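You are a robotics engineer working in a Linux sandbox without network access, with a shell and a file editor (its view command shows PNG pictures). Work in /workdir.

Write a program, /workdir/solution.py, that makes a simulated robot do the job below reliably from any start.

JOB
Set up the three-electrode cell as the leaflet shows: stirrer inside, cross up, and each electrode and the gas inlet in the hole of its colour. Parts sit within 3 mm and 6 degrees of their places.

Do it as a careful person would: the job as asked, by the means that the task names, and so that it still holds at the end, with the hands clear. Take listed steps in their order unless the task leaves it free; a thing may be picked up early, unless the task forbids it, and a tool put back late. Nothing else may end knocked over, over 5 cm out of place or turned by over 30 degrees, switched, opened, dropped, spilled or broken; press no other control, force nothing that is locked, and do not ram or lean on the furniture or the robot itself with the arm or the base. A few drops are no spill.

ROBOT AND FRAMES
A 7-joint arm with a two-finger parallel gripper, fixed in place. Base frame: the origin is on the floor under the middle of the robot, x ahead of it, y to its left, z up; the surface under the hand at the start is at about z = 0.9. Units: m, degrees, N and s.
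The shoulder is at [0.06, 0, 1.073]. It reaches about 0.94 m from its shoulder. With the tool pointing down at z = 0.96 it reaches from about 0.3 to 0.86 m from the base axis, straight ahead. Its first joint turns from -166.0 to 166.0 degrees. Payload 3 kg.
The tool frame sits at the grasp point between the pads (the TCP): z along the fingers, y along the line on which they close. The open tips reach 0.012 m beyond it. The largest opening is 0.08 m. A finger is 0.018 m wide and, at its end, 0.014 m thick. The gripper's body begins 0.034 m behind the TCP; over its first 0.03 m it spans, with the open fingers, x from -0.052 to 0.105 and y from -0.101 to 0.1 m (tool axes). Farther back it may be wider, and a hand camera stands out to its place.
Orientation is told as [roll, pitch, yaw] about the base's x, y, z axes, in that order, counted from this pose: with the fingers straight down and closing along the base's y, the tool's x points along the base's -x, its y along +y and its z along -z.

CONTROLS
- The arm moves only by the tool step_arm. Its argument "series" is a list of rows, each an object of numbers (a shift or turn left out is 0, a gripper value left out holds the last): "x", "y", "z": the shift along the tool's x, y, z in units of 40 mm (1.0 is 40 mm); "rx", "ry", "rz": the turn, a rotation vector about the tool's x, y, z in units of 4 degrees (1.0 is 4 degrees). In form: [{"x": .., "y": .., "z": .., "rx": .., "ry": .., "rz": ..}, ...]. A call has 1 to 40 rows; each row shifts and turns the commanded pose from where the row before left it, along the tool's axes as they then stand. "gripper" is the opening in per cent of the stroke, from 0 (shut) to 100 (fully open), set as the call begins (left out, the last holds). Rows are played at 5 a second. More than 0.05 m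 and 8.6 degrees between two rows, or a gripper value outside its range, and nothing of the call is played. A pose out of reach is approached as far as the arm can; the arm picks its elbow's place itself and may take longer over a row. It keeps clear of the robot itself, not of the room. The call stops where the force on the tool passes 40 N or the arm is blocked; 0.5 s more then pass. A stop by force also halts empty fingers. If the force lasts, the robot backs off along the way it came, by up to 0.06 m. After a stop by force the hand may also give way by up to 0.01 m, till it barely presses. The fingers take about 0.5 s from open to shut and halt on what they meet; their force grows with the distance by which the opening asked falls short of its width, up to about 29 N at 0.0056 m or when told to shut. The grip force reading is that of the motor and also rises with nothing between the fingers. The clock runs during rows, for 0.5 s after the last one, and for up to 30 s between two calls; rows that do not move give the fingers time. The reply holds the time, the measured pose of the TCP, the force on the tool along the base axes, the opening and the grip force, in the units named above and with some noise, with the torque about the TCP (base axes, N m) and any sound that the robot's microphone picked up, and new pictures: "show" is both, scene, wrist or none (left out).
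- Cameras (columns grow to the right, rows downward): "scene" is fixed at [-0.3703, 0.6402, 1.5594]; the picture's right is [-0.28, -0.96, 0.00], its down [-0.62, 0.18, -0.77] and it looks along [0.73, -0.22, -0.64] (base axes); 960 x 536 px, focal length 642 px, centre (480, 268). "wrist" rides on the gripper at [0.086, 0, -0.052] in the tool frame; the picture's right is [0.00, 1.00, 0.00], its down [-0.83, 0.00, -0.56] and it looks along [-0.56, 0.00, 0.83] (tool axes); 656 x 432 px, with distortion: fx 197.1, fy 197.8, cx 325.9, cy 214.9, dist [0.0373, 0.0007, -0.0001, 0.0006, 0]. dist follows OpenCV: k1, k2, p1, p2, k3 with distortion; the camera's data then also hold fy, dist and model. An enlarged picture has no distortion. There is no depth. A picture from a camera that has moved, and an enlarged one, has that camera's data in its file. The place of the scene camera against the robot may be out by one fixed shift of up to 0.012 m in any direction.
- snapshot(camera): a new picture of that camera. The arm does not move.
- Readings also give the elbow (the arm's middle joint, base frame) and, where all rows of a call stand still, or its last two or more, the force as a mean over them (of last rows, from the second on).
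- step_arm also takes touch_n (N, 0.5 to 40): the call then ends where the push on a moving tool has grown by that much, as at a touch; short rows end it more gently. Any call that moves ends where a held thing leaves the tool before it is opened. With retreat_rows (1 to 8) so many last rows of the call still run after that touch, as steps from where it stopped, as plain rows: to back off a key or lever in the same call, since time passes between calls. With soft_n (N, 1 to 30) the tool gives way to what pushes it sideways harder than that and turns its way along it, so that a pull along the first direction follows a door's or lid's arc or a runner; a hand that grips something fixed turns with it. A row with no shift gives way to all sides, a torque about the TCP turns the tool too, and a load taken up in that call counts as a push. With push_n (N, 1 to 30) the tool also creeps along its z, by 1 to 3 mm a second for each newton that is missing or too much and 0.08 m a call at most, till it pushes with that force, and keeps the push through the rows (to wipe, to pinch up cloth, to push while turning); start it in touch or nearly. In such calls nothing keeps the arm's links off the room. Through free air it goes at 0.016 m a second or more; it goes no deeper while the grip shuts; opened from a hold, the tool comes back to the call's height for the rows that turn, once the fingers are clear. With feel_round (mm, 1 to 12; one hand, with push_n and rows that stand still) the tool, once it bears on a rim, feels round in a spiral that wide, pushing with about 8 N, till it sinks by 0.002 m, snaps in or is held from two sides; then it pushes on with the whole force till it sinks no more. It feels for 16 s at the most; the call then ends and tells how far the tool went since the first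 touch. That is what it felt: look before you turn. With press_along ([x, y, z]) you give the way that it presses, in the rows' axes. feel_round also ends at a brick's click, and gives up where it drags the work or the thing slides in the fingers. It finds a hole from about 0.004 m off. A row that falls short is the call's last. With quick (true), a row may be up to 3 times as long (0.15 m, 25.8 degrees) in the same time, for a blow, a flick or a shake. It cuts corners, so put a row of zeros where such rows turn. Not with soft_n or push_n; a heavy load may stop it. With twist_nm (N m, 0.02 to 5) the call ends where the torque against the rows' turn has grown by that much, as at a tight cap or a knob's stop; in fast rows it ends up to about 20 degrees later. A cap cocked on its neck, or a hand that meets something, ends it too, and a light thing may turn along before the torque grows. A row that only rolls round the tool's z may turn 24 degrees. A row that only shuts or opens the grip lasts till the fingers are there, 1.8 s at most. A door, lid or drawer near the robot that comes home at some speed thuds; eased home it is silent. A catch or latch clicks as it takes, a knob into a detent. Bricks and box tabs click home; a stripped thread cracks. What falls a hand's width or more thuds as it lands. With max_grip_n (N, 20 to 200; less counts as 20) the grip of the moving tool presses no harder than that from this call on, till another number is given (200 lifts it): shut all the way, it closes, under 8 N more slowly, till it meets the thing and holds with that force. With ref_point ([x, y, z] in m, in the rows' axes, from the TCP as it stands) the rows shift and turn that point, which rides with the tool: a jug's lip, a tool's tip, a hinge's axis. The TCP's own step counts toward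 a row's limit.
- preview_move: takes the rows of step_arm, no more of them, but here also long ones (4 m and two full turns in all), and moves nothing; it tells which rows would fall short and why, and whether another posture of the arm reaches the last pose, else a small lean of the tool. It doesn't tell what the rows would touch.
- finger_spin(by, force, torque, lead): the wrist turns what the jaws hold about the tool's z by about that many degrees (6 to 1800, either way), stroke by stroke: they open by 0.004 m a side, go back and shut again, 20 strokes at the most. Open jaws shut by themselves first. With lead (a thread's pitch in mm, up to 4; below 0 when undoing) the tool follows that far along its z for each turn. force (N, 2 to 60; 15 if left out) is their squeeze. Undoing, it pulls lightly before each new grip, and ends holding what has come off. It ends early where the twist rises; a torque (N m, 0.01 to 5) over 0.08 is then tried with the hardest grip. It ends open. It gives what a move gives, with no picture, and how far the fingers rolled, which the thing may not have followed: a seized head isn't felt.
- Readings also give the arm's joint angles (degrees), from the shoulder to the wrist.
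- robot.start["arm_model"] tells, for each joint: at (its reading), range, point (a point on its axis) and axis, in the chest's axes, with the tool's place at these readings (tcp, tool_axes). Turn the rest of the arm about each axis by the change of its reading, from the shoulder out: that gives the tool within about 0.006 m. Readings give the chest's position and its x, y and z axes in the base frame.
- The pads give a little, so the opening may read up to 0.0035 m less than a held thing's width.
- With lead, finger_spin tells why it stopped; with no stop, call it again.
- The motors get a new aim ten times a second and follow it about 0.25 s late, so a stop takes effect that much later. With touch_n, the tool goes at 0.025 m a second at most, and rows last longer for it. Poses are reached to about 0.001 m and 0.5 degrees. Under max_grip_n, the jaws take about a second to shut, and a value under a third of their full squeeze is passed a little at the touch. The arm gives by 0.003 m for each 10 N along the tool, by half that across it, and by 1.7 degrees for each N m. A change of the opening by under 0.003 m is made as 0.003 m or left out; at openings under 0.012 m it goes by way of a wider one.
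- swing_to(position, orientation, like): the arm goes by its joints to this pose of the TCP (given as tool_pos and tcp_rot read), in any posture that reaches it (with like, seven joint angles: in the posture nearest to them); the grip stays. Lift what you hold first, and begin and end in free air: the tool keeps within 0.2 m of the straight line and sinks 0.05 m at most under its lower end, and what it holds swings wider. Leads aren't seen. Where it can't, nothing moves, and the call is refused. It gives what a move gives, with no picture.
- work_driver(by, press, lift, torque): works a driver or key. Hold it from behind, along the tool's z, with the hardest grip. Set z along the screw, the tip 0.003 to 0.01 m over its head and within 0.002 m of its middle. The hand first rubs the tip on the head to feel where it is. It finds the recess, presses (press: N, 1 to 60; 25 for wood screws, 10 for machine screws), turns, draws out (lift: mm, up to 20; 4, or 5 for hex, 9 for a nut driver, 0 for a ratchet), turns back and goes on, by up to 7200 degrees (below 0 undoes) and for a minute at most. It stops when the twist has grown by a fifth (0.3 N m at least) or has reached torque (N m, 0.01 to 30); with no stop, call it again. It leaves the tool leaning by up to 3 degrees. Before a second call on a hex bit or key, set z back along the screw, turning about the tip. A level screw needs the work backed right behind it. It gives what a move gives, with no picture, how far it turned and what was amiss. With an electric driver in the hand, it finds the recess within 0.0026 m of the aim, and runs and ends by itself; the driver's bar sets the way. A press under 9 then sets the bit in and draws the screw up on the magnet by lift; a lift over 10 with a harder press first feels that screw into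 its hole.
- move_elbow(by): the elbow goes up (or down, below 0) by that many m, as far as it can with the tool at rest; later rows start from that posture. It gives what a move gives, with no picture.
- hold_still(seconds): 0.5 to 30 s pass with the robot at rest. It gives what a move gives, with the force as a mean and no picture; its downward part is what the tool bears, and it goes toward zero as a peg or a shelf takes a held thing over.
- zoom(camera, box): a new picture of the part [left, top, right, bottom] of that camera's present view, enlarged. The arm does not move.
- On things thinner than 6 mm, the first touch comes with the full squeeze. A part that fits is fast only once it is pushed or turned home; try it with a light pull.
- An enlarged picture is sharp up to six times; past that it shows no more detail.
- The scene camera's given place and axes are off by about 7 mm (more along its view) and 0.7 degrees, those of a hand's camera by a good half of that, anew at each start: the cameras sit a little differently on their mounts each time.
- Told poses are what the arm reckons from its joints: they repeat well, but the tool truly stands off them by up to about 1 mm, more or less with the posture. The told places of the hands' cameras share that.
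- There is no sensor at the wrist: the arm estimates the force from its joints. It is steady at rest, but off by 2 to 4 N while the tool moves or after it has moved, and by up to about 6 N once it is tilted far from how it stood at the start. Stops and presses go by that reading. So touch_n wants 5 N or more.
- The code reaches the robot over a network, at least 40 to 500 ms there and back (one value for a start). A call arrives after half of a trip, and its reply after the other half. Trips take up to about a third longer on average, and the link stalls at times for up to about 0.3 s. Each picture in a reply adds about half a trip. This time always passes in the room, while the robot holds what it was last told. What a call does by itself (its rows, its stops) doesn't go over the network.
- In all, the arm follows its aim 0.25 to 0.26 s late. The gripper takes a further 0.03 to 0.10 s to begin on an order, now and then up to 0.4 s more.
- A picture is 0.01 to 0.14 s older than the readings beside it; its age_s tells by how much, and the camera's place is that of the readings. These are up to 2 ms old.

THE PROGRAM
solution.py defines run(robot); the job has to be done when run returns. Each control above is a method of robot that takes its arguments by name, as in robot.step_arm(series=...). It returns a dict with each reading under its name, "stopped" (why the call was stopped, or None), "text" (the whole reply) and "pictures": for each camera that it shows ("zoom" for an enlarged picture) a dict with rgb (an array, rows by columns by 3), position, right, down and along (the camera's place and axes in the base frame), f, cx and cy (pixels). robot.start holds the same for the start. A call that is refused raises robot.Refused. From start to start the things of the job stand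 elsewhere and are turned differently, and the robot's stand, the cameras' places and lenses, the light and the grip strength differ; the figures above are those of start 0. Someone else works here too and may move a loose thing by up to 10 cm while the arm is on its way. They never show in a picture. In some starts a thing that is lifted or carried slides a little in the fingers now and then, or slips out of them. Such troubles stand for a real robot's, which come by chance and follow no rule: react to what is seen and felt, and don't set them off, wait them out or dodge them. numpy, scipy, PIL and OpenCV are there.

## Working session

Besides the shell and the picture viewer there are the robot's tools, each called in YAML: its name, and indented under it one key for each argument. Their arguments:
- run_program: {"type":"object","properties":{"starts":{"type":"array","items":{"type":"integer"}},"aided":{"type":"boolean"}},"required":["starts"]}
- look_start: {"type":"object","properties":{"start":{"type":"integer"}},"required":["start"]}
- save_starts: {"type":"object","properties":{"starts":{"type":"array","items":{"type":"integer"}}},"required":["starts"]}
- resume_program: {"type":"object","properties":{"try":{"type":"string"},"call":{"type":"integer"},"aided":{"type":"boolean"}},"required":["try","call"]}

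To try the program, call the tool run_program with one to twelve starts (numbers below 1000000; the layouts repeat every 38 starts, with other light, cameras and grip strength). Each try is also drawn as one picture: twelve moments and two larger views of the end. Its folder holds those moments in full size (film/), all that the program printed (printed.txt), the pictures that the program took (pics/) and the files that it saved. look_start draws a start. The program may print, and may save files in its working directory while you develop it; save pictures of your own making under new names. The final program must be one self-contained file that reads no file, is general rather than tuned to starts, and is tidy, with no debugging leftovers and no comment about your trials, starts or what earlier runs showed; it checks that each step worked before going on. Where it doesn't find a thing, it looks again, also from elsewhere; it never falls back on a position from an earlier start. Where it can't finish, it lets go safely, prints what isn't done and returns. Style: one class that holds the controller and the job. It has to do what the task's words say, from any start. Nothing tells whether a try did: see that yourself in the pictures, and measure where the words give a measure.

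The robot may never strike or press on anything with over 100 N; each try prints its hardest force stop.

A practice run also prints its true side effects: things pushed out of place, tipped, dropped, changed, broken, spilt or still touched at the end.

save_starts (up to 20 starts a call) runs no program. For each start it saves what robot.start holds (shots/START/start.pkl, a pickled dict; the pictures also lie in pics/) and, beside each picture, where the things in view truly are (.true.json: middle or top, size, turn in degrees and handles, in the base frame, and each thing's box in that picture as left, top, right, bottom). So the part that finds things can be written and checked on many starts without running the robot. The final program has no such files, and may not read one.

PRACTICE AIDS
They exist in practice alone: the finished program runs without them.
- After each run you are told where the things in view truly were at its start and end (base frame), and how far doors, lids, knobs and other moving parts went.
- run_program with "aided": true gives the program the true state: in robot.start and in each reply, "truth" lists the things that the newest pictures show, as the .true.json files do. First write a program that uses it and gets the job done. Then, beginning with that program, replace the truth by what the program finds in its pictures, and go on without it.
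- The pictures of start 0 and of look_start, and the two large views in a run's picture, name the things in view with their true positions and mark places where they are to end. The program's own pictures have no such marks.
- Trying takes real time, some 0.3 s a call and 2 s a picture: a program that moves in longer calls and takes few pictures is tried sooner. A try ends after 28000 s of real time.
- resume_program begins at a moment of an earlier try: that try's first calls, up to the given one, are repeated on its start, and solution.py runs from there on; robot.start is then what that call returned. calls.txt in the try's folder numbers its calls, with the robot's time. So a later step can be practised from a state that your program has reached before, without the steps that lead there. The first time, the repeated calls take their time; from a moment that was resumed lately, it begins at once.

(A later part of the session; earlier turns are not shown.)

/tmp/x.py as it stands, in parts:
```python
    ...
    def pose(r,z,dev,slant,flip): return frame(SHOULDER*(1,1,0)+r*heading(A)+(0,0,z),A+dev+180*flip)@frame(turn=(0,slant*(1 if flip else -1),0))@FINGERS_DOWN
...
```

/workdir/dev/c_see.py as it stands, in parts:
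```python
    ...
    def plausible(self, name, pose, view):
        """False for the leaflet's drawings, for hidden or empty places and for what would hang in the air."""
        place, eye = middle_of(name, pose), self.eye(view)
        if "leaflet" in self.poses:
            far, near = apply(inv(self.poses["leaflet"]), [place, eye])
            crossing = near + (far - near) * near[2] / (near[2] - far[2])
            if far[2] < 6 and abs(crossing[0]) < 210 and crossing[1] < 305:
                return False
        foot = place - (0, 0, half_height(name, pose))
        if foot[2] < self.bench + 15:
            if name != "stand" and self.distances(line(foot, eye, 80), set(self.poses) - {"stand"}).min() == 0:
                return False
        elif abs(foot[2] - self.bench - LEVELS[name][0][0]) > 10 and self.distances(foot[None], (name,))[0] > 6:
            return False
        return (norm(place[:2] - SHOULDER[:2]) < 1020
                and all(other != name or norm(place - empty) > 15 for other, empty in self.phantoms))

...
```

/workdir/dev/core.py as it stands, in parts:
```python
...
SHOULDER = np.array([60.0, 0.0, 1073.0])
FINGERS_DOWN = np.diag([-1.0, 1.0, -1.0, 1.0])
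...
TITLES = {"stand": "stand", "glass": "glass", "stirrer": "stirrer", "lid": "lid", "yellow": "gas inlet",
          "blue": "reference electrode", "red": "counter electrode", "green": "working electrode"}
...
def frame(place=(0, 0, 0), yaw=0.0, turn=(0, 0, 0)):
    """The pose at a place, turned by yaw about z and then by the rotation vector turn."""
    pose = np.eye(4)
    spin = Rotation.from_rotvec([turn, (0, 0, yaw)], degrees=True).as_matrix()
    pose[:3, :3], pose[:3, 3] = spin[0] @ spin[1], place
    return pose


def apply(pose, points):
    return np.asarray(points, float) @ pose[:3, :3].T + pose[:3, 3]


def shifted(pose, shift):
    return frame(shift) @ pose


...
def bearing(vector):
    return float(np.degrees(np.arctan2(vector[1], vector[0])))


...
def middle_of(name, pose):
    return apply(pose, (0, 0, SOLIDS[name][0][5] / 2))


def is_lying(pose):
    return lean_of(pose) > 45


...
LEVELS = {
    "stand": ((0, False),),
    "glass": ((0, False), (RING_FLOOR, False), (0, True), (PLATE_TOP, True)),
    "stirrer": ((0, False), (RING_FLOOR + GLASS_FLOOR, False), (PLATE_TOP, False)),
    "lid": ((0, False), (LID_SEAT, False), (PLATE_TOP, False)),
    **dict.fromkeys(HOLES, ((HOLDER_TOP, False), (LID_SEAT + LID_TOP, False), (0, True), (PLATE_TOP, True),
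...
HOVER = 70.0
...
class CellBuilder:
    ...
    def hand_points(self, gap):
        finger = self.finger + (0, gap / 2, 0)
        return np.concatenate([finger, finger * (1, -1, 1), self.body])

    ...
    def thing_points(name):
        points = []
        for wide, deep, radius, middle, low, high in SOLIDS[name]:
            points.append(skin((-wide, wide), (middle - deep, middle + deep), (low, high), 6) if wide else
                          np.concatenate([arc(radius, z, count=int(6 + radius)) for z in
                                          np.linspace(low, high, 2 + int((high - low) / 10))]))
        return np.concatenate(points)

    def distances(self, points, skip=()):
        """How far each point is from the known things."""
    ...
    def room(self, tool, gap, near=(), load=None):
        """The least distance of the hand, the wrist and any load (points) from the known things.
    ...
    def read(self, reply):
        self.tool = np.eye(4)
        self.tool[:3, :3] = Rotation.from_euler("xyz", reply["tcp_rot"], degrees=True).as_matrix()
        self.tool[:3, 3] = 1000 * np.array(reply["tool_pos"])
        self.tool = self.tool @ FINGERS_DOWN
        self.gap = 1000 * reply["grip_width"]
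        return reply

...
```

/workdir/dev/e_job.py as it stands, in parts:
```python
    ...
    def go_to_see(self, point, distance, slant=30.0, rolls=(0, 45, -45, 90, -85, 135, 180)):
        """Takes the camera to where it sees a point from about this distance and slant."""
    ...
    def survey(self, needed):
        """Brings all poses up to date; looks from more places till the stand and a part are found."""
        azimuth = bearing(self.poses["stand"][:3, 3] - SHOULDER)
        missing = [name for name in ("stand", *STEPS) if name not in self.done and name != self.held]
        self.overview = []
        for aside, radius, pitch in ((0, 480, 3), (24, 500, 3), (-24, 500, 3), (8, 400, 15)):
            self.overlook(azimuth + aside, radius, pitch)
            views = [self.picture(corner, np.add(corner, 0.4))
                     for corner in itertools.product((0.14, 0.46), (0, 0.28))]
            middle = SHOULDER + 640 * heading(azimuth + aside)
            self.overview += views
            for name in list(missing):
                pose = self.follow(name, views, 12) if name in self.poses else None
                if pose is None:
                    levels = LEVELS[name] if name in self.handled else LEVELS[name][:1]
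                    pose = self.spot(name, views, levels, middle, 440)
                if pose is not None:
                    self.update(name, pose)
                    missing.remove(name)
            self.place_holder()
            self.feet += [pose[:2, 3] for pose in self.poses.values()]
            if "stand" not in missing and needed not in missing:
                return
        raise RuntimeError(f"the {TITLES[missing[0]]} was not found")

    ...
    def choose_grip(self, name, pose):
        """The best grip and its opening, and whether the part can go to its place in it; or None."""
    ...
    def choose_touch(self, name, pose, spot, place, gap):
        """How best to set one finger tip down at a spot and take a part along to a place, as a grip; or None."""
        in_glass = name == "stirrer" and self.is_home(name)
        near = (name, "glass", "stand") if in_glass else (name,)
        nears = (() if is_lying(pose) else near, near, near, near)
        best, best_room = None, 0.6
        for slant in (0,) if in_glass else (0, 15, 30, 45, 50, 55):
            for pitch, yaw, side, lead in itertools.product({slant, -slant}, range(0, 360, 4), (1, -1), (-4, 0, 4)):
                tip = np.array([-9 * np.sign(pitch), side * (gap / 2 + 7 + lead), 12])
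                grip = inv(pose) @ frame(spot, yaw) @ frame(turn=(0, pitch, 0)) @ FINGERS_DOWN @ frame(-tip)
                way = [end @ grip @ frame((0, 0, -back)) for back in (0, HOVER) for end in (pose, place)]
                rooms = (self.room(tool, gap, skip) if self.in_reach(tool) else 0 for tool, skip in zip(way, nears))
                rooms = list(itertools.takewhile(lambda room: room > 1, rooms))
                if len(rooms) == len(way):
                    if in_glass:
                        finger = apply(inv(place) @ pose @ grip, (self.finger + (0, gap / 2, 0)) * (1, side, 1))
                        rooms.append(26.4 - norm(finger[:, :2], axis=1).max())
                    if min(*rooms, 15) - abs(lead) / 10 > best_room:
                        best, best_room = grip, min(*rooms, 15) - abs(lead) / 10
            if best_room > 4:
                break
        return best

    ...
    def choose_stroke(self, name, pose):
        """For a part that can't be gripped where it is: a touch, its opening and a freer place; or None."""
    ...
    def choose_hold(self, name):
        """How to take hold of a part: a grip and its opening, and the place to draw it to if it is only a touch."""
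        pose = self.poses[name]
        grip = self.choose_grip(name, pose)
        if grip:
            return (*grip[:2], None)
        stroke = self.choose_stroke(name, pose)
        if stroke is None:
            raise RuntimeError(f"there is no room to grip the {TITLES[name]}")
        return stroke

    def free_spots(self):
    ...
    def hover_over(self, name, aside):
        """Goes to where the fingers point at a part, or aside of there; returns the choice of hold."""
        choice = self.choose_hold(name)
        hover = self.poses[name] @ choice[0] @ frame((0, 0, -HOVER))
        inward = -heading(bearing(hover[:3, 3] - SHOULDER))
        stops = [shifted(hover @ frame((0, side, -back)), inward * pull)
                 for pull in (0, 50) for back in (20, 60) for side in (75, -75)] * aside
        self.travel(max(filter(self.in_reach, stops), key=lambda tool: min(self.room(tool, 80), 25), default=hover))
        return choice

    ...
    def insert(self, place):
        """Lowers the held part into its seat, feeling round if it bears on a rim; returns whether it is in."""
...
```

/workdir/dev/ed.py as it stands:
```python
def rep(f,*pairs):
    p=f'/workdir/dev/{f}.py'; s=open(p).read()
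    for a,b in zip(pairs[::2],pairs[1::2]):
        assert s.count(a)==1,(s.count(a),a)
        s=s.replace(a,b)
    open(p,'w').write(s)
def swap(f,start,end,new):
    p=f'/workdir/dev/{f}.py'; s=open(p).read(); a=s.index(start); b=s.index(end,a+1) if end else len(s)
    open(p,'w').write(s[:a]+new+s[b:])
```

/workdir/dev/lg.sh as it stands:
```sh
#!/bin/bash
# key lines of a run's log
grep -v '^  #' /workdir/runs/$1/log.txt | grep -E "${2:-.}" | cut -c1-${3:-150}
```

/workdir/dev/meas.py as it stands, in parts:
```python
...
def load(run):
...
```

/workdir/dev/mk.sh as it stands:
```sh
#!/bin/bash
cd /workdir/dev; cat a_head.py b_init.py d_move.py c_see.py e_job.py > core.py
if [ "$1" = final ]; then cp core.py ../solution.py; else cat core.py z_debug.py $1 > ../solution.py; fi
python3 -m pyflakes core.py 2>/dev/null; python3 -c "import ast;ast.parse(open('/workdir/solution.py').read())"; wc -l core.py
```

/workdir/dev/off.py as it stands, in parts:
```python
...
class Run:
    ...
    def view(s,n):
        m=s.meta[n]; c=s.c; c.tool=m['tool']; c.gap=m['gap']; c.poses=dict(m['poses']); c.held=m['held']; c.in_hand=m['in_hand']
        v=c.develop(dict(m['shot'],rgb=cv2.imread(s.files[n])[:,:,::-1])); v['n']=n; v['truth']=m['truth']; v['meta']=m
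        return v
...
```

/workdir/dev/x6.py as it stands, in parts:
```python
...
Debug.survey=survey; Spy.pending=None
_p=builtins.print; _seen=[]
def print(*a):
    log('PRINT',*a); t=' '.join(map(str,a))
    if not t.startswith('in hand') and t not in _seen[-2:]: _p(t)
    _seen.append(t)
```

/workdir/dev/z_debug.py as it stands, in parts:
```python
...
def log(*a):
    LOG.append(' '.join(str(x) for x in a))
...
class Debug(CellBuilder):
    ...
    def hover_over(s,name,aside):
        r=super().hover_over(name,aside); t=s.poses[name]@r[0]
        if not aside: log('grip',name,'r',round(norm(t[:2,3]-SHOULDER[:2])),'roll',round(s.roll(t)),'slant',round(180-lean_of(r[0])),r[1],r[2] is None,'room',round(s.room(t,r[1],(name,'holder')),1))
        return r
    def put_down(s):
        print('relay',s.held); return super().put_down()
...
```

run_program:
  starts: [1,12,19]
  aided: true

```text
start 1: the program ran to its end; ended at 1166 s after 574 calls; force stops 0; side effects: none; picture: runs/030_start1/film.png
truly, at the start (base frame, m): cell stand middle [0.423, 0.515, 0.957], turned -38.0 degrees; glass cell middle [0.357, 0.637, 0.93], turned -57.0 degrees; stirrer disc middle [0.45, 0.825, 0.907], turned 22.0 degrees; cell lid middle [0.27, 0.582, 0.909], turned -116.0 degrees; reference electrode middle [0.497, 0.421, 0.953], turned -33.0 degrees; working electrode middle [0.531, 0.399, 0.953], turned -33.0 degrees; gas inlet middle [0.564, 0.377, 0.954], turned -33.0 degrees; counter electrode middle [0.598, 0.356, 0.953], turned -33.0 degrees; electrode holder middle [0.547, 0.388, 0.93], turned -33.0 degrees
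truly, at the end (base frame, m): cell stand middle [0.36, 0.484, 0.957], turned -43.0 degrees; glass cell middle [0.356, 0.479, 0.96], turned 69.0 degrees; stirrer disc middle [0.356, 0.478, 0.94], turned 47.0 degrees; cell lid middle [0.366, 0.49, 0.992], turned -42.0 degrees; reference electrode middle [0.527, 0.498, 0.906], turned 153.0 degrees; working electrode middle [0.34, 0.478, 0.995], turned -76.0 degrees; gas inlet middle [0.68, 0.446, 0.906], turned 178.0 degrees; counter electrode middle [0.358, 0.462, 0.995], turned -22.0 degrees; electrode holder middle [0.569, 0.379, 0.93], turned -34.0 degrees; electrode cell leaflet middle [0.645, 0.632, 1.033], turned -36.0 degrees
MOVED cell stand t15-16 cur None [-52. -26.   0.] -5.0 0
MOVED cell stand t16-21 cur None [-8. -4.  0.] 0.0 0
Trouble: the views of the stand do not agree.
draw stirrer [-69.8 -40. ] -0.0 slant 50
relay stirrer
Trouble: the lid slipped out of the fingers.
Trouble: test drop yellow 3.
fell [ 79. 121.   6.] 90 seen (array([ 80., 121.,   6.]), 90)
Trouble: there is no room to grip the gas inlet.
Trouble: test drop blue 6.
fell [-125.  -15.    6.] 90 seen (array([-132.,  -51.,    6.]), 90)
draw blue [66.1 68.3] -0.0 slant 1
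draw blue [54.6 -2.4] -0.0 slant 1
MOVED working electrode t700-708 cur blue [21. -7.  1.] -11.0 10
MOVED counter electrode t700-708 cur blue [18. -7.  0.] 0.0 0
MOVED electrode holder t700-708 cur blue [20. -8.  0.] -1.0 0
Trouble: there is no room to grip the reference electrode.
Trouble: test drop red 5.
fell [  19. -121.    6.] 90 seen (array([  18., -120.,    6.]), 90)
relay red
Trouble: the counter electrode does not sit in its place.
relay red
Trouble: test drop green 6.
fell [-46. -54.   8.] 95 seen (array([-46., -52.,   6.]), 90)
relay green
Not in place: gas inlet, reference electrode.
cpu 357 t 1166 calls 574

start 12: the program ran to its end; ended at 875 s after 488 calls; force stops 0; side effects: ec green on the floor; picture: runs/030_start12/film.png
truly, at the start (base frame, m): cell stand middle [0.426, 0.556, 0.957], turned 108.0 degrees; glass cell middle [0.507, 0.424, 0.93], turned -53.0 degrees; stirrer disc middle [0.244, 0.657, 0.907], turned 173.0 degrees; cell lid middle [0.386, 0.853, 0.915], turned 94.0 degrees; reference electrode middle [0.641, 0.475, 0.953], turned -55.0 degrees; working electrode middle [0.665, 0.442, 0.953], turned -55.0 degrees; gas inlet middle [0.688, 0.41, 0.954], turned -55.0 degrees; counter electrode middle [0.711, 0.377, 0.953], turned -55.0 degrees
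truly, at the end (base frame, m): cell stand middle [0.426, 0.556, 0.957], turned 108.0 degrees; glass cell middle [0.433, 0.559, 0.96], turned -49.0 degrees; stirrer disc middle [0.432, 0.558, 0.94], turned 109.0 degrees; cell lid middle [0.419, 0.555, 0.992], turned 110.0 degrees; reference electrode middle [0.574, 0.623, 0.906], turned -126.0 degrees; working electrode middle [0.821, -0.073, 0.006], turned 5.0 degrees; gas inlet middle [0.418, 0.567, 0.996], turned -66.0 degrees; counter electrode middle [0.44, 0.575, 0.995], turned -139.0 degrees
draw lid [-68.9 -40.2] 0.0 slant 45
Trouble: test drop yellow 4.
fell [18. -1. 53.] 0 seen (array([21.,  0., 53.]), 0)
Trouble: test drop blue 6.
fell [-221.   28.    5.] 90 seen (array([-221.,   31.,    6.]), 90)
Trouble: there is no room to grip the reference electrode.
Trouble: test drop red 5.
fell [ -18. -103.    5.] 90 seen (array([ -18., -102.,    6.]), 90)
Trouble: the working electrode slipped out of the fingers.
Trouble: test drop green 3.
fell [ 491. -170. -895.] 86 seen None
Trouble: the working electrode was not found.
Trouble: the working electrode is not where it was.
Not in place: reference electrode, working electrode.
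cpu 265 t 875 calls 488

start 19: the program ran to its end; ended at 596 s after 418 calls; force stops 0; side effects: none; picture: runs/030_start19/film.png
truly, at the start (base frame, m): cell stand middle [0.427, 0.494, 0.957], turned 40.0 degrees; glass cell middle [0.303, 0.616, 0.93], turned -60.0 degrees; stirrer disc middle [0.315, 0.407, 0.907], turned 91.0 degrees; cell lid middle [0.207, 0.529, 0.909], turned 97.0 degrees; reference electrode middle [0.477, 0.345, 0.953], turned -44.0 degrees; working electrode middle [0.506, 0.317, 0.953], turned -44.0 degrees; gas inlet middle [0.535, 0.289, 0.954], turned -44.0 degrees; counter electrode middle [0.563, 0.261, 0.953], turned -44.0 degrees; electrode holder middle [0.52, 0.303, 0.93], turned -44.0 degrees
truly, at the end (base frame, m): cell stand middle [0.427, 0.494, 0.957], turned 40.0 degrees; glass cell middle [0.432, 0.489, 0.96], turned -155.0 degrees; stirrer disc middle [0.432, 0.488, 0.94], turned 41.0 degrees; cell lid middle [0.422, 0.5, 0.992], turned 40.0 degrees; reference electrode middle [0.428, 0.402, 0.929], turned -123.0 degrees; working electrode middle [0.506, 0.435, 0.906], turned -103.0 degrees; gas inlet middle [0.434, 0.505, 0.996], turned 81.0 degrees; counter electrode middle [0.449, 0.487, 0.995], turned 36.0 degrees; electrode holder middle [0.52, 0.303, 0.93], turned -44.0 degrees; electrode cell leaflet middle [0.632, 0.619, 1.033], turned -48.0 degrees
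Trouble: the fingers did not close on the stirrer as they should.
Trouble: test drop yellow 3.
fell [19. -1. 54.] 0 seen (array([20., -0., 53.]), 0)
Trouble: test drop blue 4.
fell [-135.    8.   29.] 45 seen (array([-131.,    4.,   34.]), 90)
Trouble: the reference electrode is not where it was.
Trouble: there is no room to grip the reference electrode.
Trouble: the reference electrode was not found.
Trouble: test drop red 3.
fell [59. -1. 53.] 0 seen (array([60., -0., 53.]), 0)
Trouble: test drop green 4.
fell [-102.   86.    6.] 88 seen (array([-100.,   88.,    6.]), 90)
Trouble: there is no room to grip the working electrode.
Not in place: reference electrode, working electrode.
cpu 158 t 596 calls 418
```

```bash
cd /workdir; cat > dev/plan.py <<'E'
def plan(c,name,extra=(),size=460,half=260,title=''):
    im=np.full((size,size,3),255,np.uint8); mid=middle_of(name,c.poses[name]); k=size/2/half
    def dots(P,col):
        for p in P: cv2.circle(im,(int(size/2+k*(p[0]-mid[0])),int(size/2-k*(p[1]-mid[1]))),1,col,-1)
    COL={'yellow':(0,200,230),'blue':(255,0,0),'red':(0,0,255),'green':(0,160,0)}
    for n,p in c.poses.items():
        P=apply(p,c.thing_points(n))
        if n=='leaflet': P=P[(abs(apply(inv(p),P)[:,2]-5)<.1)][::3]
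        dots(P,COL.get(n,(150,150,150)))
    for T,gap in extra: dots(apply(T,c.hand_points(gap))[:-100:2],(255,0,255))
    cv2.putText(im,title,(4,18),0,0.55,(0,0,0),1); cv2.rectangle(im,(0,0),(size-1,size-1),(0,0,0)); return im
E
cat > /tmp/t12.py <<'E'
exec(open('dev/off.py').read()); exec(open('dev/plan.py').read())
ims=[]; cases=[]
for run,name,k in (('030_start1','yellow',0),('030_start1','blue',0),('030_start1','blue',-1),('030_start12','blue',0),('030_start19','blue',0),('030_start19','green',0),('029_start1','yellow',0),('029_start1','red',0)):
    R=Run(run); c=R.c
    ms=[m for m in R.meta.values() if name in m['poses'] and is_lying(m['poses'][name]) and not m['held'] and 'holder' in m['poses']]
    m=ms[k]; R.view(m['n']); c.handled={name}; cases.append((run,name,c.poses,c.bench)); ex=[]
    ims.append(plan(c,name,ex,title=f'{run} {name} {m["n"]} r{norm((c.poses[name][:3,3]-SHOULDER)[:2]):.0f}'))
pickle.dump(cases,open('/tmp/cases.pkl','wb'))
cv2.imwrite('/tmp/m.png',np.vstack([np.hstack(ims[:4]),np.hstack(ims[4:])]))
E
python3 /tmp/t12.py; dev/lg.sh 030_start1 "blue|PRINT" | awk '/test drop blue/{f=1} f' | head -24 | cut -c1-120
```

```text
PRINT Trouble: test drop blue 6.
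===== blue
spot blue [279, 280, 281, 282] 297 ERR -20.6 -21.2 -38.6 lean 90.0/90
PRINT fell [-125.  -15.    6.] 90 seen (array([-132.,  -51.,    6.]), 90)
spot blue [285] 11 ERR -4.2 -4.5 -38.6 lean 90.0/90
grip blue r 475 roll 90 slant 90 80 False room 8.7
spot blue [287] 11 ERR -4.0 -4.3 -38.6 lean 90.0/90
fit lying blue [285, 287] share 0.82 moved [-0.1  0.2 -0.3] ERR -4.1 -4.7 -38.1 lean 89.4/90
PRINT draw blue [66.1 68.3] -0.0 slant 1
===== blue
spot blue [297, 298, 299, 300] 4 ERR None
spot blue [297, 298, 299, 300] 370 ERR -4.0 -4.1 -38.6 lean 90.0/90
spot blue [303] 11 ERR -4.0 -5.5 -38.6 lean 90.0/90
grip blue r 674 roll 40 slant 90 80 False room 1.7
spot blue [305] 11 ERR -3.8 -5.5 -38.6 lean 90.0/90
fit lying blue [303, 305] share 0.90 moved [0. 0. 0.] ERR -3.7 -5.7 -38.2 lean 89.5/90
PRINT draw blue [54.6 -2.4] -0.0 slant 1
PRINT MOVED working electrode t700-708 cur blue [21. -7.  1.] -11.0 10
PRINT MOVED counter electrode t700-708 cur blue [18. -7.  0.] 0.0 0
PRINT MOVED electrode holder t700-708 cur blue [20. -8.  0.] -1.0 0
===== blue
spot blue [314, 315, 316, 317] 4 ERR None
spot blue [314, 315, 316, 317] 338 ERR -50.5 374.9 22.4 lean 90.0/90
PRINT Trouble: there is no room to grip the reference electrode.
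```

View /tmp/m.png

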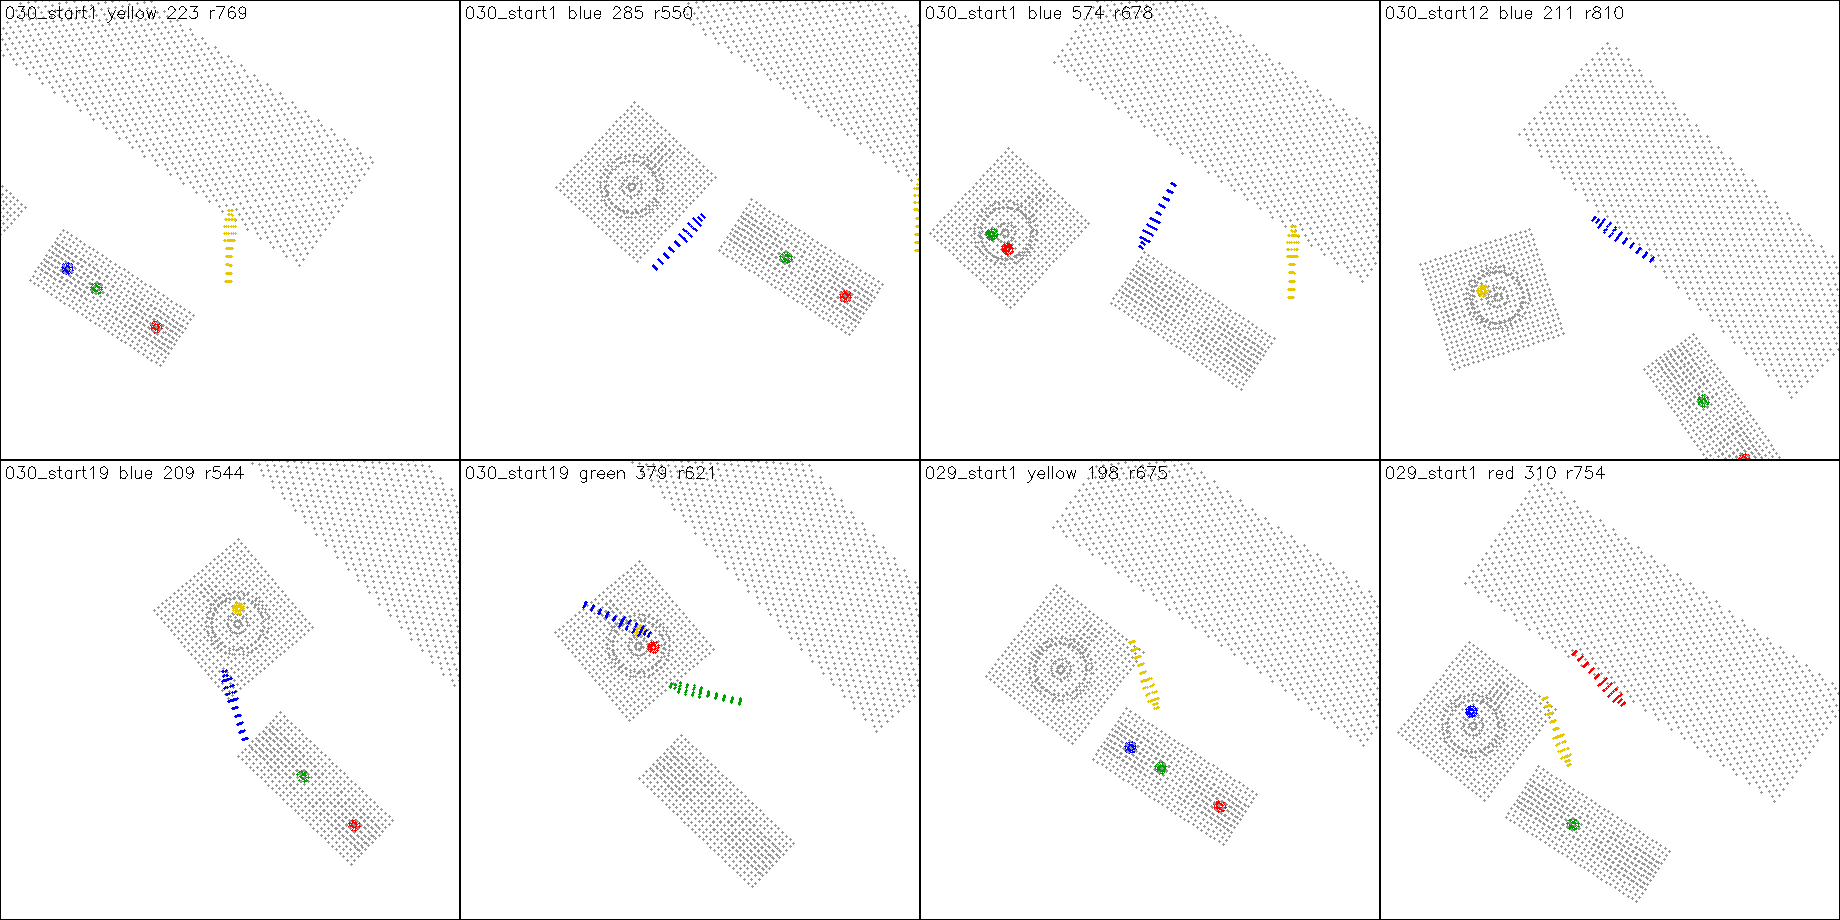

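```bash
cd /workdir; cat > /tmp/t13.py <<'E'
exec(open('dev/off.py').read())
c=Run('030_start1').c
for run,name,poses,bench in pickle.load(open('/tmp/cases.pkl','rb')):
    c.poses=dict(poses); c.bench=bench; pose=poses[name]; out=''
    for z in (12,4,-10,-32):
        for skew in (0,20,40):
            best=(0,)
            for yaw,slant in itertools.product({skew,-skew,180+skew,180-skew},(-45,-35,-20,-10,0,10,20,35,45)):
                p=apply(pose,(0,0,z)); T=frame(p,bearing(pose[:3,2])+yaw)@frame(turn=(0,slant,0))@FINGERS_DOWN
                low=apply(T,[(-9,0,12),(9,0,12)])[:,2].min(); T=shifted(T,(0,0,p[2]-4.5-low))
                op=(12 if z>0 else 6)/np.cos(np.radians(skew))+18*np.tan(np.radians(skew))+7
                way=[T@frame((0,0,-b)) for b in (0,25,70)]
                if all(map(c.in_reach,way)): best=max(best,(min(c.room(t,op,(name,)) for t in way),slant))
            out+=f'{min(best[0],99):3.0f}'
        out+=' |'
    print(f'{run:12s}{name:7s}',out)
E
python3 /tmp/t13.py
```

```text
030_start1  yellow    0  0  0 |  0  0  0 |  1  4  0 |  5 13  0 |
030_start1  blue      0  0  0 |  0  0  0 |  0  0  0 |  0  0  0 |
030_start1  blue     14 15 11 | 13 14 10 | 13 20  1 |  0 23  5 |
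030_start12 blue      0  0  0 |  0  0  0 |  0  0  0 |  0  0  0 |
030_start19 blue      1  4  3 |  4  5  4 |  8  5  5 |  4 10 10 |
030_start19 green     0  0  3 |  0  0  6 |  0  7  4 |  0 13 15 |
029_start1  yellow    0  0  0 |  0  1  0 |  0  0  0 |  0  0  0 |
029_start1  red       0  0  0 |  0  0  0 |  0  0  0 |  0  0  0 |
```

```bash
cd /workdir; python3 - <<'E'
import sys; sys.path.insert(0,'dev')
from ed import *
rep('e_job','''        nears = (() if is_lying(pose) else near, near, near, near)
''','''        ends = [shifted(pose, share * (place - pose)[:3, 3]) for share in (0, 0.25, 0.5, 0.75)] + [place]
        nears = [() if is_lying(pose) else near] + [near] * 6
''','''                way = [end @ grip @ frame((0, 0, -back)) for back in (0, HOVER) for end in (pose, place)]
''','''                way = [end @ grip for end in ends] + [end @ grip @ frame((0, 0, -HOVER)) for end in (pose, place)]
''','''        raise RuntimeError(f"the {TITLES[missing[0]]} was not found")''','''        self.phantoms = []
        raise RuntimeError(f"the {TITLES['stand' if 'stand' in missing else needed]} was not found")''',
'''and the place to draw it to if it is only a touch."""
        pose = self.poses[name]
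        grip = self.choose_grip(name, pose)
        if grip:
            return (*grip[:2], None)
        stroke = self.choose_stroke(name, pose)
        if stroke is None:
            raise RuntimeError(f"there is no room to grip the {TITLES[name]}")
        return stroke
''','''and the place to draw it to if it is only a touch."""
        grip = self.choose_grip(name, self.poses[name])
        return (*grip[:2], None) if grip else self.choose_stroke(name, self.poses[name])
''','''        choice = self.choose_hold(name)
''','''        choice = self.choose_hold(name)
        if choice is None and aside:
            return self.go_to_see(middle_of(name, self.poses[name]), 170)
        if choice is None:
            raise RuntimeError(f"there is no room to grip the {TITLES[name]}")
''')
rep('c_see','''        elif abs(foot[2] - self.bench - LEVELS[name][0][0]) > 10 and self.distances(foot[None], (name,))[0] > 6:
            return False
''','''        elif name in self.handled and self.distances(foot[None], (name,))[0] > 6:
            return False
        if is_lying(pose) and self.distances(place[None], (name,))[0] == 0:
            return False
''')
rep('z_debug','''        r=super().hover_over(name,aside); t=s.poses[name]@r[0]
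''','''        r=super().hover_over(name,aside)
        if r is None: return r
        t=s.poses[name]@r[0]
''','''def print(*a):
    log('PRINT',*a); builtins.print(*a)''','''_seen=[]
def print(*a):
    log('PRINT',*a); t=' '.join(map(str,a))
    if not t.startswith('in hand') and t not in _seen[-2:]: builtins.print(t)
    _seen.append(t)''')
swap('x6','_p=builtins.print',None,'')
E
grep -n "def plausible" -A18 dev/c_see.py | tail -12; dev/mk.sh
```

```text
305-                return False
306-        foot = place - (0, 0, half_height(name, pose))
307-        if foot[2] < self.bench + 15:
308-            if name != "stand" and self.distances(line(foot, eye, 80), set(self.poses) - {"stand"}).min() == 0:
309-                return False
310-        elif name in self.handled and self.distances(foot[None], (name,))[0] > 6:
311-            return False
312-        if is_lying(pose) and self.distances(place[None], (name,))[0] == 0:
313-            return False
314-        return (norm(place[:2] - SHOULDER[:2]) < 1020
315-                and all(other != name or norm(place - empty) > 15 for other, empty in self.phantoms))
316-
1309 core.py
```

run_program:
  starts: [38,40,41,43,44,45,46,47,48,49,51,53]
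  aided: true

```text
start 38: the program ran to its end; ended at 474 s after 286 calls; force stops 0; side effects: none; picture: runs/031_start38/film.png
truly, at the start (base frame, m): cell stand middle [0.325, 0.544, 0.957], turned -52.0 degrees; glass cell middle [0.112, 0.605, 0.93], turned 64.0 degrees; stirrer disc middle [0.071, 0.702, 0.907], turned 132.0 degrees; cell lid middle [0.284, 0.706, 0.909], turned 8.0 degrees; reference electrode middle [0.423, 0.42, 0.953], turned -73.0 degrees; working electrode middle [0.434, 0.382, 0.953], turned -73.0 degrees; gas inlet middle [0.446, 0.343, 0.954], turned -73.0 degrees; counter electrode middle [0.457, 0.305, 0.953], turned -73.0 degrees; electrode holder middle [0.44, 0.363, 0.93], turned -73.0 degrees
truly, at the end (base frame, m): cell stand middle [0.259, 0.534, 0.957], turned -45.0 degrees; glass cell middle [0.255, 0.529, 0.96], turned 157.0 degrees; stirrer disc middle [0.255, 0.528, 0.94], turned 137.0 degrees; cell lid middle [0.265, 0.539, 0.992], turned -44.0 degrees; reference electrode middle [0.254, 0.546, 0.995], turned 2.0 degrees; working electrode middle [0.237, 0.528, 0.995], turned 48.0 degrees; gas inlet middle [0.272, 0.529, 0.996], turned -62.0 degrees; counter electrode middle [0.255, 0.512, 0.995], turned -73.0 degrees; electrode holder middle [0.439, 0.363, 0.93], turned -73.0 degrees; electrode cell leaflet middle [0.549, 0.674, 1.033], turned -45.0 degrees; lid rest middle [0.172, 0.766, 0.903], turned -45.0 degrees
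MOVED cell stand t16-18 cur None [-56.  -8.   0.] 8.0 0
MOVED cell stand t18-18 cur None [-6. -1.  0.] 0.0 0
MOVED cell stand t18-23 cur None [-4. -1.  0.] -1.0 0
Trouble: the views of the stand do not agree.
Trouble: two views of the glass do not agree.
feel lid
not in lid
The cell is set up.
cpu 44 t 474 calls 286

start 40: the program ran to its end; ended at 442 s after 289 calls; force stops 0; side effects: none; picture: runs/031_start40/film.png
truly, at the start (base frame, m): cell stand middle [0.368, 0.57, 0.957], turned -116.0 degrees; glass cell middle [0.225, 0.805, 0.93], turned 169.0 degrees; stirrer disc middle [0.431, 0.667, 0.907], turned 117.0 degrees; cell lid middle [0.365, 0.768, 0.915], turned 26.0 degrees; reference electrode middle [0.551, 0.549, 0.953], turned -36.0 degrees; working electrode middle [0.583, 0.526, 0.953], turned -36.0 degrees; gas inlet middle [0.616, 0.503, 0.954], turned -36.0 degrees; counter electrode middle [0.648, 0.479, 0.953], turned -36.0 degrees; electrode holder middle [0.6, 0.514, 0.93], turned -36.0 degrees
truly, at the end (base frame, m): cell stand middle [0.368, 0.57, 0.957], turned -116.0 degrees; glass cell middle [0.362, 0.573, 0.96], turned -146.0 degrees; stirrer disc middle [0.362, 0.573, 0.94], turned -115.0 degrees; cell lid middle [0.375, 0.566, 0.992], turned -115.0 degrees; reference electrode middle [0.378, 0.578, 0.995], turned -71.0 degrees; working electrode middle [0.356, 0.588, 0.995], turned 14.0 degrees; gas inlet middle [0.367, 0.557, 0.996], turned 9.0 degrees; counter electrode middle [0.346, 0.567, 0.995], turned 75.0 degrees
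relay stirrer
Trouble: the lid slipped out of the fingers.
The cell is set up.
cpu 48 t 442 calls 289

start 41: the program ran to its end; ended at 420 s after 261 calls; force stops 0; side effects: none; picture: runs/031_start41/film.png
truly, at the start (base frame, m): cell stand middle [0.441, 0.483, 0.957], turned 136.0 degrees; glass cell middle [0.385, 0.692, 0.93], turned 33.0 degrees; stirrer disc middle [0.315, 0.626, 0.907], turned 122.0 degrees; cell lid middle [0.281, 0.516, 0.909], turned 165.0 degrees; reference electrode middle [0.535, 0.4, 0.953], turned -65.0 degrees; working electrode middle [0.551, 0.364, 0.953], turned -65.0 degrees; gas inlet middle [0.568, 0.328, 0.954], turned -65.0 degrees; counter electrode middle [0.585, 0.291, 0.953], turned -65.0 degrees; electrode holder middle [0.56, 0.346, 0.93], turned -65.0 degrees
truly, at the end (base frame, m): cell stand middle [0.441, 0.483, 0.957], turned 136.0 degrees; glass cell middle [0.446, 0.489, 0.96], turned 34.0 degrees; stirrer disc middle [0.447, 0.489, 0.94], turned -44.0 degrees; cell lid middle [0.436, 0.478, 0.992], turned 137.0 degrees; reference electrode middle [0.447, 0.473, 0.995], turned -178.0 degrees; working electrode middle [0.463, 0.49, 0.995], turned -114.0 degrees; gas inlet middle [0.429, 0.489, 0.996], turned -73.0 degrees; counter electrode middle [0.445, 0.507, 0.995], turned -54.0 degrees; electrode holder middle [0.56, 0.346, 0.93], turned -65.0 degrees; electrode cell leaflet middle [0.607, 0.678, 1.033], turned -45.0 degrees
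Trouble: the fingers did not close on the stirrer as they should.
The cell is set up.
cpu 49 t 420 calls 261

start 43: the program ran to its end; ended at 615 s after 338 calls; force stops 0; side effects: none; picture: runs/031_start43/film.png
truly, at the start (base frame, m): cell stand middle [0.434, 0.49, 0.957], turned -74.0 degrees; glass cell middle [0.33, 0.586, 0.93], turned -145.0 degrees; stirrer disc middle [0.399, 0.646, 0.907], turned 121.0 degrees; cell lid middle [0.466, 0.697, 0.909], turned -116.0 degrees; reference electrode middle [0.625, 0.523, 0.953], turned -46.0 degrees; working electrode middle [0.652, 0.495, 0.953], turned -46.0 degrees; gas inlet middle [0.68, 0.466, 0.954], turned -46.0 degrees; counter electrode middle [0.708, 0.437, 0.953], turned -46.0 degrees
truly, at the end (base frame, m): cell stand middle [0.434, 0.49, 0.957], turned -74.0 degrees; glass cell middle [0.427, 0.488, 0.96], turned -62.0 degrees; stirrer disc middle [0.427, 0.488, 0.94], turned 103.0 degrees; cell lid middle [0.442, 0.493, 0.992], turned -75.0 degrees; reference electrode middle [0.436, 0.504, 0.995], turned -31.0 degrees; working electrode middle [0.413, 0.497, 0.995], turned 54.0 degrees; gas inlet middle [0.442, 0.48, 0.996], turned -76.0 degrees; counter electrode middle [0.419, 0.474, 0.995], turned -65.0 degrees; electrode holder middle [0.665, 0.48, 0.93], turned -46.0 degrees
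Trouble: the fingers did not close on the stirrer as they should.
relay stirrer
Trouble: the stirrer slipped out of the fingers.
feel lid
not in lid
not in yellow
The cell is set up.
cpu 63 t 615 calls 338

start 44: the program ran to its end; ended at 421 s after 262 calls; force stops 0; side effects: none; picture: runs/031_start44/film.png
truly, at the start (base frame, m): cell stand middle [0.292, 0.529, 0.957], turned 172.0 degrees; glass cell middle [0.133, 0.733, 0.93], turned -14.0 degrees; stirrer disc middle [-0.014, 0.718, 0.907], turned 162.0 degrees; cell lid middle [0.147, 0.44, 0.909], turned 92.0 degrees; reference electrode middle [0.45, 0.483, 0.953], turned 16.0 degrees; working electrode middle [0.488, 0.494, 0.953], turned 16.0 degrees; gas inlet middle [0.527, 0.505, 0.954], turned 16.0 degrees; counter electrode middle [0.565, 0.517, 0.953], turned 16.0 degrees; lid rest middle [0.03, 0.613, 0.903], turned 0.0 degrees
truly, at the end (base frame, m): cell stand middle [0.292, 0.529, 0.957], turned 172.0 degrees; glass cell middle [0.292, 0.536, 0.96], turned -172.0 degrees; stirrer disc middle [0.292, 0.536, 0.94], turned -97.0 degrees; cell lid middle [0.29, 0.521, 0.992], turned 173.0 degrees; reference electrode middle [0.302, 0.522, 0.995], turned 141.0 degrees; working electrode middle [0.305, 0.546, 0.995], turned -6.0 degrees; gas inlet middle [0.278, 0.525, 0.996], turned 54.0 degrees; counter electrode middle [0.281, 0.549, 0.995], turned 44.0 degrees; electrode cell leaflet middle [0.399, 0.754, 1.033], turned 2.0 degrees; electrode holder middle [0.508, 0.5, 0.93], turned 16.0 degrees
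Trouble: the fingers did not close on the stirrer as they should.
The cell is set up.
cpu 48 t 421 calls 262

start 45: the program ran to its end; ended at 386 s after 251 calls; force stops 0; side effects: none; picture: runs/031_start45/film.png
truly, at the start (base frame, m): cell stand middle [0.415, 0.518, 0.957], turned -103.0 degrees; glass cell middle [0.295, 0.365, 0.93], turned 133.0 degrees; stirrer disc middle [0.239, 0.516, 0.907], turned 167.0 degrees; cell lid middle [0.206, 0.769, 0.909], turned -18.0 degrees; reference electrode middle [0.581, 0.322, 0.953], turned -60.0 degrees; working electrode middle [0.601, 0.287, 0.953], turned -60.0 degrees; gas inlet middle [0.621, 0.252, 0.954], turned -60.0 degrees; counter electrode middle [0.641, 0.218, 0.953], turned -60.0 degrees; electrode holder middle [0.611, 0.27, 0.93], turned -60.0 degrees
truly, at the end (base frame, m): cell stand middle [0.415, 0.518, 0.957], turned -103.0 degrees; glass cell middle [0.408, 0.52, 0.96], turned -161.0 degrees; stirrer disc middle [0.409, 0.52, 0.94], turned 167.0 degrees; cell lid middle [0.422, 0.516, 0.992], turned -103.0 degrees; reference electrode middle [0.422, 0.529, 0.995], turned -55.0 degrees; working electrode middle [0.399, 0.534, 0.995], turned 21.0 degrees; gas inlet middle [0.417, 0.505, 0.996], turned -103.0 degrees; counter electrode middle [0.394, 0.511, 0.995], turned 82.0 degrees; electrode cell leaflet middle [0.607, 0.607, 1.033], turned -45.0 degrees; lid rest middle [0.278, 0.66, 0.903], turned -45.0 degrees
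The cell is set up.
cpu 39 t 386 calls 251

start 46: the program ran to its end; ended at 589 s after 318 calls; force stops 0; side effects: none; picture: runs/031_start46/film.png
truly, at the start (base frame, m): cell stand middle [0.218, 0.52, 0.957], turned 38.0 degrees; glass cell middle [0.356, 0.587, 0.93], turned -45.0 degrees; stirrer disc middle [0.111, 0.561, 0.907], turned 101.0 degrees; cell lid middle [-0.02, 0.607, 0.909], turned -116.0 degrees; reference electrode middle [0.325, 0.384, 0.953], turned -5.0 degrees; working electrode middle [0.365, 0.38, 0.953], turned -5.0 degrees; gas inlet middle [0.404, 0.376, 0.954], turned -5.0 degrees; counter electrode middle [0.444, 0.372, 0.953], turned -5.0 degrees; electrode holder middle [0.385, 0.378, 0.93], turned -5.0 degrees; electrode cell leaflet middle [0.548, 0.636, 1.033], turned -42.0 degrees
truly, at the end (base frame, m): cell stand middle [0.218, 0.52, 0.957], turned 38.0 degrees; glass cell middle [0.223, 0.515, 0.96], turned -22.0 degrees; stirrer disc middle [0.224, 0.514, 0.94], turned 128.0 degrees; cell lid middle [0.214, 0.526, 0.992], turned 39.0 degrees; reference electrode middle [0.206, 0.517, 0.995], turned 13.0 degrees; working electrode middle [0.221, 0.497, 0.995], turned 13.0 degrees; gas inlet middle [0.225, 0.531, 0.996], turned 78.0 degrees; counter electrode middle [0.24, 0.512, 0.995], turned 77.0 degrees; electrode holder middle [0.385, 0.378, 0.93], turned -5.0 degrees; lid rest middle [0.136, 0.73, 0.903], turned -45.0 degrees; electrode cell leaflet middle [0.548, 0.636, 1.033], turned -42.0 degrees
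relay stirrer
Trouble: the fingers did not close on the stirrer as they should.
The cell is set up.
cpu 57 t 588 calls 318

start 47: the program ran to its end; ended at 412 s after 273 calls; force stops 0; side effects: none; picture: runs/031_start47/film.png
truly, at the start (base frame, m): cell stand middle [0.372, 0.598, 0.957], turned 43.0 degrees; glass cell middle [0.231, 0.56, 0.93], turned -45.0 degrees; stirrer disc middle [0.209, 0.864, 0.913], turned -100.0 degrees; cell lid middle [0.082, 0.678, 0.909], turned 117.0 degrees; reference electrode middle [0.451, 0.483, 0.953], turned -42.0 degrees; working electrode middle [0.481, 0.457, 0.953], turned -42.0 degrees; gas inlet middle [0.51, 0.43, 0.954], turned -42.0 degrees; counter electrode middle [0.54, 0.403, 0.953], turned -42.0 degrees; electrode holder middle [0.495, 0.443, 0.93], turned -42.0 degrees; electrode cell leaflet middle [0.589, 0.695, 1.033], turned -33.0 degrees
truly, at the end (base frame, m): cell stand middle [0.372, 0.598, 0.957], turned 43.0 degrees; glass cell middle [0.377, 0.593, 0.96], turned -141.0 degrees; stirrer disc middle [0.377, 0.595, 0.94], turned -136.0 degrees; cell lid middle [0.367, 0.604, 0.992], turned 43.0 degrees; reference electrode middle [0.36, 0.594, 0.995], turned -98.0 degrees; working electrode middle [0.376, 0.577, 0.995], turned -14.0 degrees; gas inlet middle [0.377, 0.611, 0.996], turned -49.0 degrees; counter electrode middle [0.394, 0.593, 0.995], turned 37.0 degrees; electrode holder middle [0.495, 0.443, 0.93], turned -42.0 degrees; electrode cell leaflet middle [0.589, 0.695, 1.033], turned -33.0 degrees
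relay stirrer
The cell is set up.
cpu 43 t 412 calls 273

start 48: the program ran to its end; ended at 420 s after 239 calls; force stops 0; side effects: none; picture: runs/031_start48/film.png
truly, at the start (base frame, m): cell stand middle [0.322, 0.565, 0.957], turned 138.0 degrees; glass cell middle [0.127, 0.571, 0.93], turned -46.0 degrees; stirrer disc middle [0.253, 0.692, 0.907], turned -154.0 degrees; cell lid middle [-0.02, 0.835, 0.909], turned -25.0 degrees; reference electrode middle [0.424, 0.419, 0.953], turned -8.0 degrees; working electrode middle [0.463, 0.413, 0.953], turned -8.0 degrees; gas inlet middle [0.503, 0.408, 0.954], turned -8.0 degrees; counter electrode middle [0.543, 0.402, 0.953], turned -8.0 degrees; electrode holder middle [0.483, 0.411, 0.93], turned -8.0 degrees; electrode cell leaflet middle [0.552, 0.697, 1.033], turned -41.0 degrees; lid rest middle [0.136, 0.801, 0.903], turned -45.0 degrees
truly, at the end (base frame, m): cell stand middle [0.322, 0.565, 0.957], turned 138.0 degrees; glass cell middle [0.326, 0.57, 0.96], turned -54.0 degrees; stirrer disc middle [0.326, 0.571, 0.94], turned -132.0 degrees; cell lid middle [0.316, 0.559, 0.992], turned 138.0 degrees; reference electrode middle [0.327, 0.553, 0.995], turned 110.0 degrees; working electrode middle [0.343, 0.571, 0.995], turned -66.0 degrees; gas inlet middle [0.309, 0.569, 0.996], turned 60.0 degrees; counter electrode middle [0.325, 0.587, 0.995], turned -5.0 degrees; electrode holder middle [0.483, 0.411, 0.93], turned -8.0 degrees; electrode cell leaflet middle [0.552, 0.697, 1.033], turned -41.0 degrees
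The cell is set up.
cpu 38 t 420 calls 239

start 49: the program ran to its end; ended at 1480 s after 516 calls; force stops 0; side effects: none; picture: runs/031_start49/film.png
truly, at the start (base frame, m): cell stand middle [0.409, 0.535, 0.957], turned -49.0 degrees; glass cell middle [0.47, 0.379, 0.93], turned 122.0 degrees; stirrer disc middle [0.335, 0.657, 0.907], turned -94.0 degrees; cell lid middle [0.154, 0.653, 0.909], turned -32.0 degrees; reference electrode middle [0.533, 0.466, 0.953], turned -46.0 degrees; working electrode middle [0.561, 0.437, 0.953], turned -46.0 degrees; gas inlet middle [0.588, 0.408, 0.954], turned -46.0 degrees; counter electrode middle [0.616, 0.379, 0.953], turned -46.0 degrees
truly, at the end (base frame, m): cell stand middle [0.409, 0.535, 0.957], turned -49.0 degrees; glass cell middle [0.427, 0.309, 0.93], turned 132.0 degrees; stirrer disc middle [0.335, 0.657, 0.907], turned -94.0 degrees; cell lid middle [0.154, 0.653, 0.909], turned -32.0 degrees; reference electrode middle [0.533, 0.466, 0.953], turned -46.0 degrees; working electrode middle [0.561, 0.437, 0.953], turned -46.0 degrees; gas inlet middle [0.588, 0.408, 0.954], turned -46.0 degrees; counter electrode middle [0.616, 0.379, 0.953], turned -46.0 degrees; electrode holder middle [0.575, 0.423, 0.93], turned -46.0 degrees; electrode cell leaflet middle [0.627, 0.642, 1.033], turned -55.0 degrees
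feel glass
not in glass
not in glass
not in glass
relay glass
feel glass
not in glass
not in glass
not in glass
relay glass
feel glass
not in glass
not in glass
not in glass
relay glass
feel glass
not in glass
not in glass
not in glass
relay glass
Trouble: the glass slipped out of the fingers.
feel glass
not in glass
not in glass
not in glass
relay glass
feel glass
not in glass
not in glass
not in glass
relay glass
Trouble: the glass slipped out of the fingers.
feel glass
not in glass
not in glass
not in glass
relay glass
Not in place: glass, stirrer, lid, gas inlet, reference electrode, counter electrode, working electrode.
cpu 189 t 1480 calls 516

start 51: the program ran to its end; ended at 365 s after 241 calls; force stops 0; side effects: none; picture: runs/031_start51/film.png
truly, at the start (base frame, m): cell stand middle [0.397, 0.509, 0.957], turned 74.0 degrees; glass cell middle [0.445, 0.663, 0.93], turned 171.0 degrees; stirrer disc middle [0.338, 0.641, 0.907], turned 28.0 degrees; cell lid middle [0.194, 0.749, 0.913], turned 52.0 degrees; reference electrode middle [0.554, 0.439, 0.953], turned -18.0 degrees; working electrode middle [0.592, 0.426, 0.953], turned -18.0 degrees; gas inlet middle [0.63, 0.414, 0.954], turned -18.0 degrees; counter electrode middle [0.668, 0.401, 0.953], turned -18.0 degrees
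truly, at the end (base frame, m): cell stand middle [0.397, 0.509, 0.957], turned 74.0 degrees; glass cell middle [0.404, 0.507, 0.96], turned 124.0 degrees; stirrer disc middle [0.405, 0.508, 0.94], turned -13.0 degrees; cell lid middle [0.39, 0.511, 0.992], turned 75.0 degrees; reference electrode middle [0.389, 0.498, 0.995], turned 48.0 degrees; working electrode middle [0.412, 0.492, 0.995], turned 51.0 degrees; gas inlet middle [0.396, 0.522, 0.996], turned 16.0 degrees; counter electrode middle [0.418, 0.515, 0.995], turned -69.0 degrees; electrode holder middle [0.611, 0.42, 0.93], turned -18.0 degrees
The cell is set up.
cpu 39 t 365 calls 241

start 53: the program ran to its end; ended at 433 s after 241 calls; force stops 0; side effects: none; picture: runs/031_start53/film.png
truly, at the start (base frame, m): cell stand middle [0.368, 0.429, 0.957], turned -141.0 degrees; glass cell middle [0.247, 0.502, 0.93], turned -36.0 degrees; stirrer disc middle [0.177, 0.419, 0.907], turned -102.0 degrees; cell lid middle [0.161, 0.622, 0.915], turned -65.0 degrees; reference electrode middle [0.433, 0.311, 0.953], turned -56.0 degrees; working electrode middle [0.455, 0.278, 0.953], turned -56.0 degrees; gas inlet middle [0.478, 0.245, 0.954], turned -56.0 degrees; counter electrode middle [0.5, 0.212, 0.953], turned -56.0 degrees; lid rest middle [0.175, 0.655, 0.903], turned -67.0 degrees; electrode holder middle [0.466, 0.262, 0.93], turned -56.0 degrees
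truly, at the end (base frame, m): cell stand middle [0.368, 0.429, 0.957], turned -141.0 degrees; glass cell middle [0.363, 0.435, 0.96], turned -21.0 degrees; stirrer disc middle [0.363, 0.434, 0.94], turned -140.0 degrees; cell lid middle [0.373, 0.423, 0.992], turned -141.0 degrees; reference electrode middle [0.381, 0.432, 0.995], turned -87.0 degrees; working electrode middle [0.366, 0.451, 0.995], turned -22.0 degrees; gas inlet middle [0.362, 0.417, 0.996], turned -47.0 degrees; counter electrode middle [0.347, 0.436, 0.995], turned 48.0 degrees; electrode cell leaflet middle [0.536, 0.607, 1.033], turned -45.0 degrees; electrode holder middle [0.466, 0.261, 0.93], turned -56.0 degrees
The cell is set up.
cpu 39 t 432 calls 241
```

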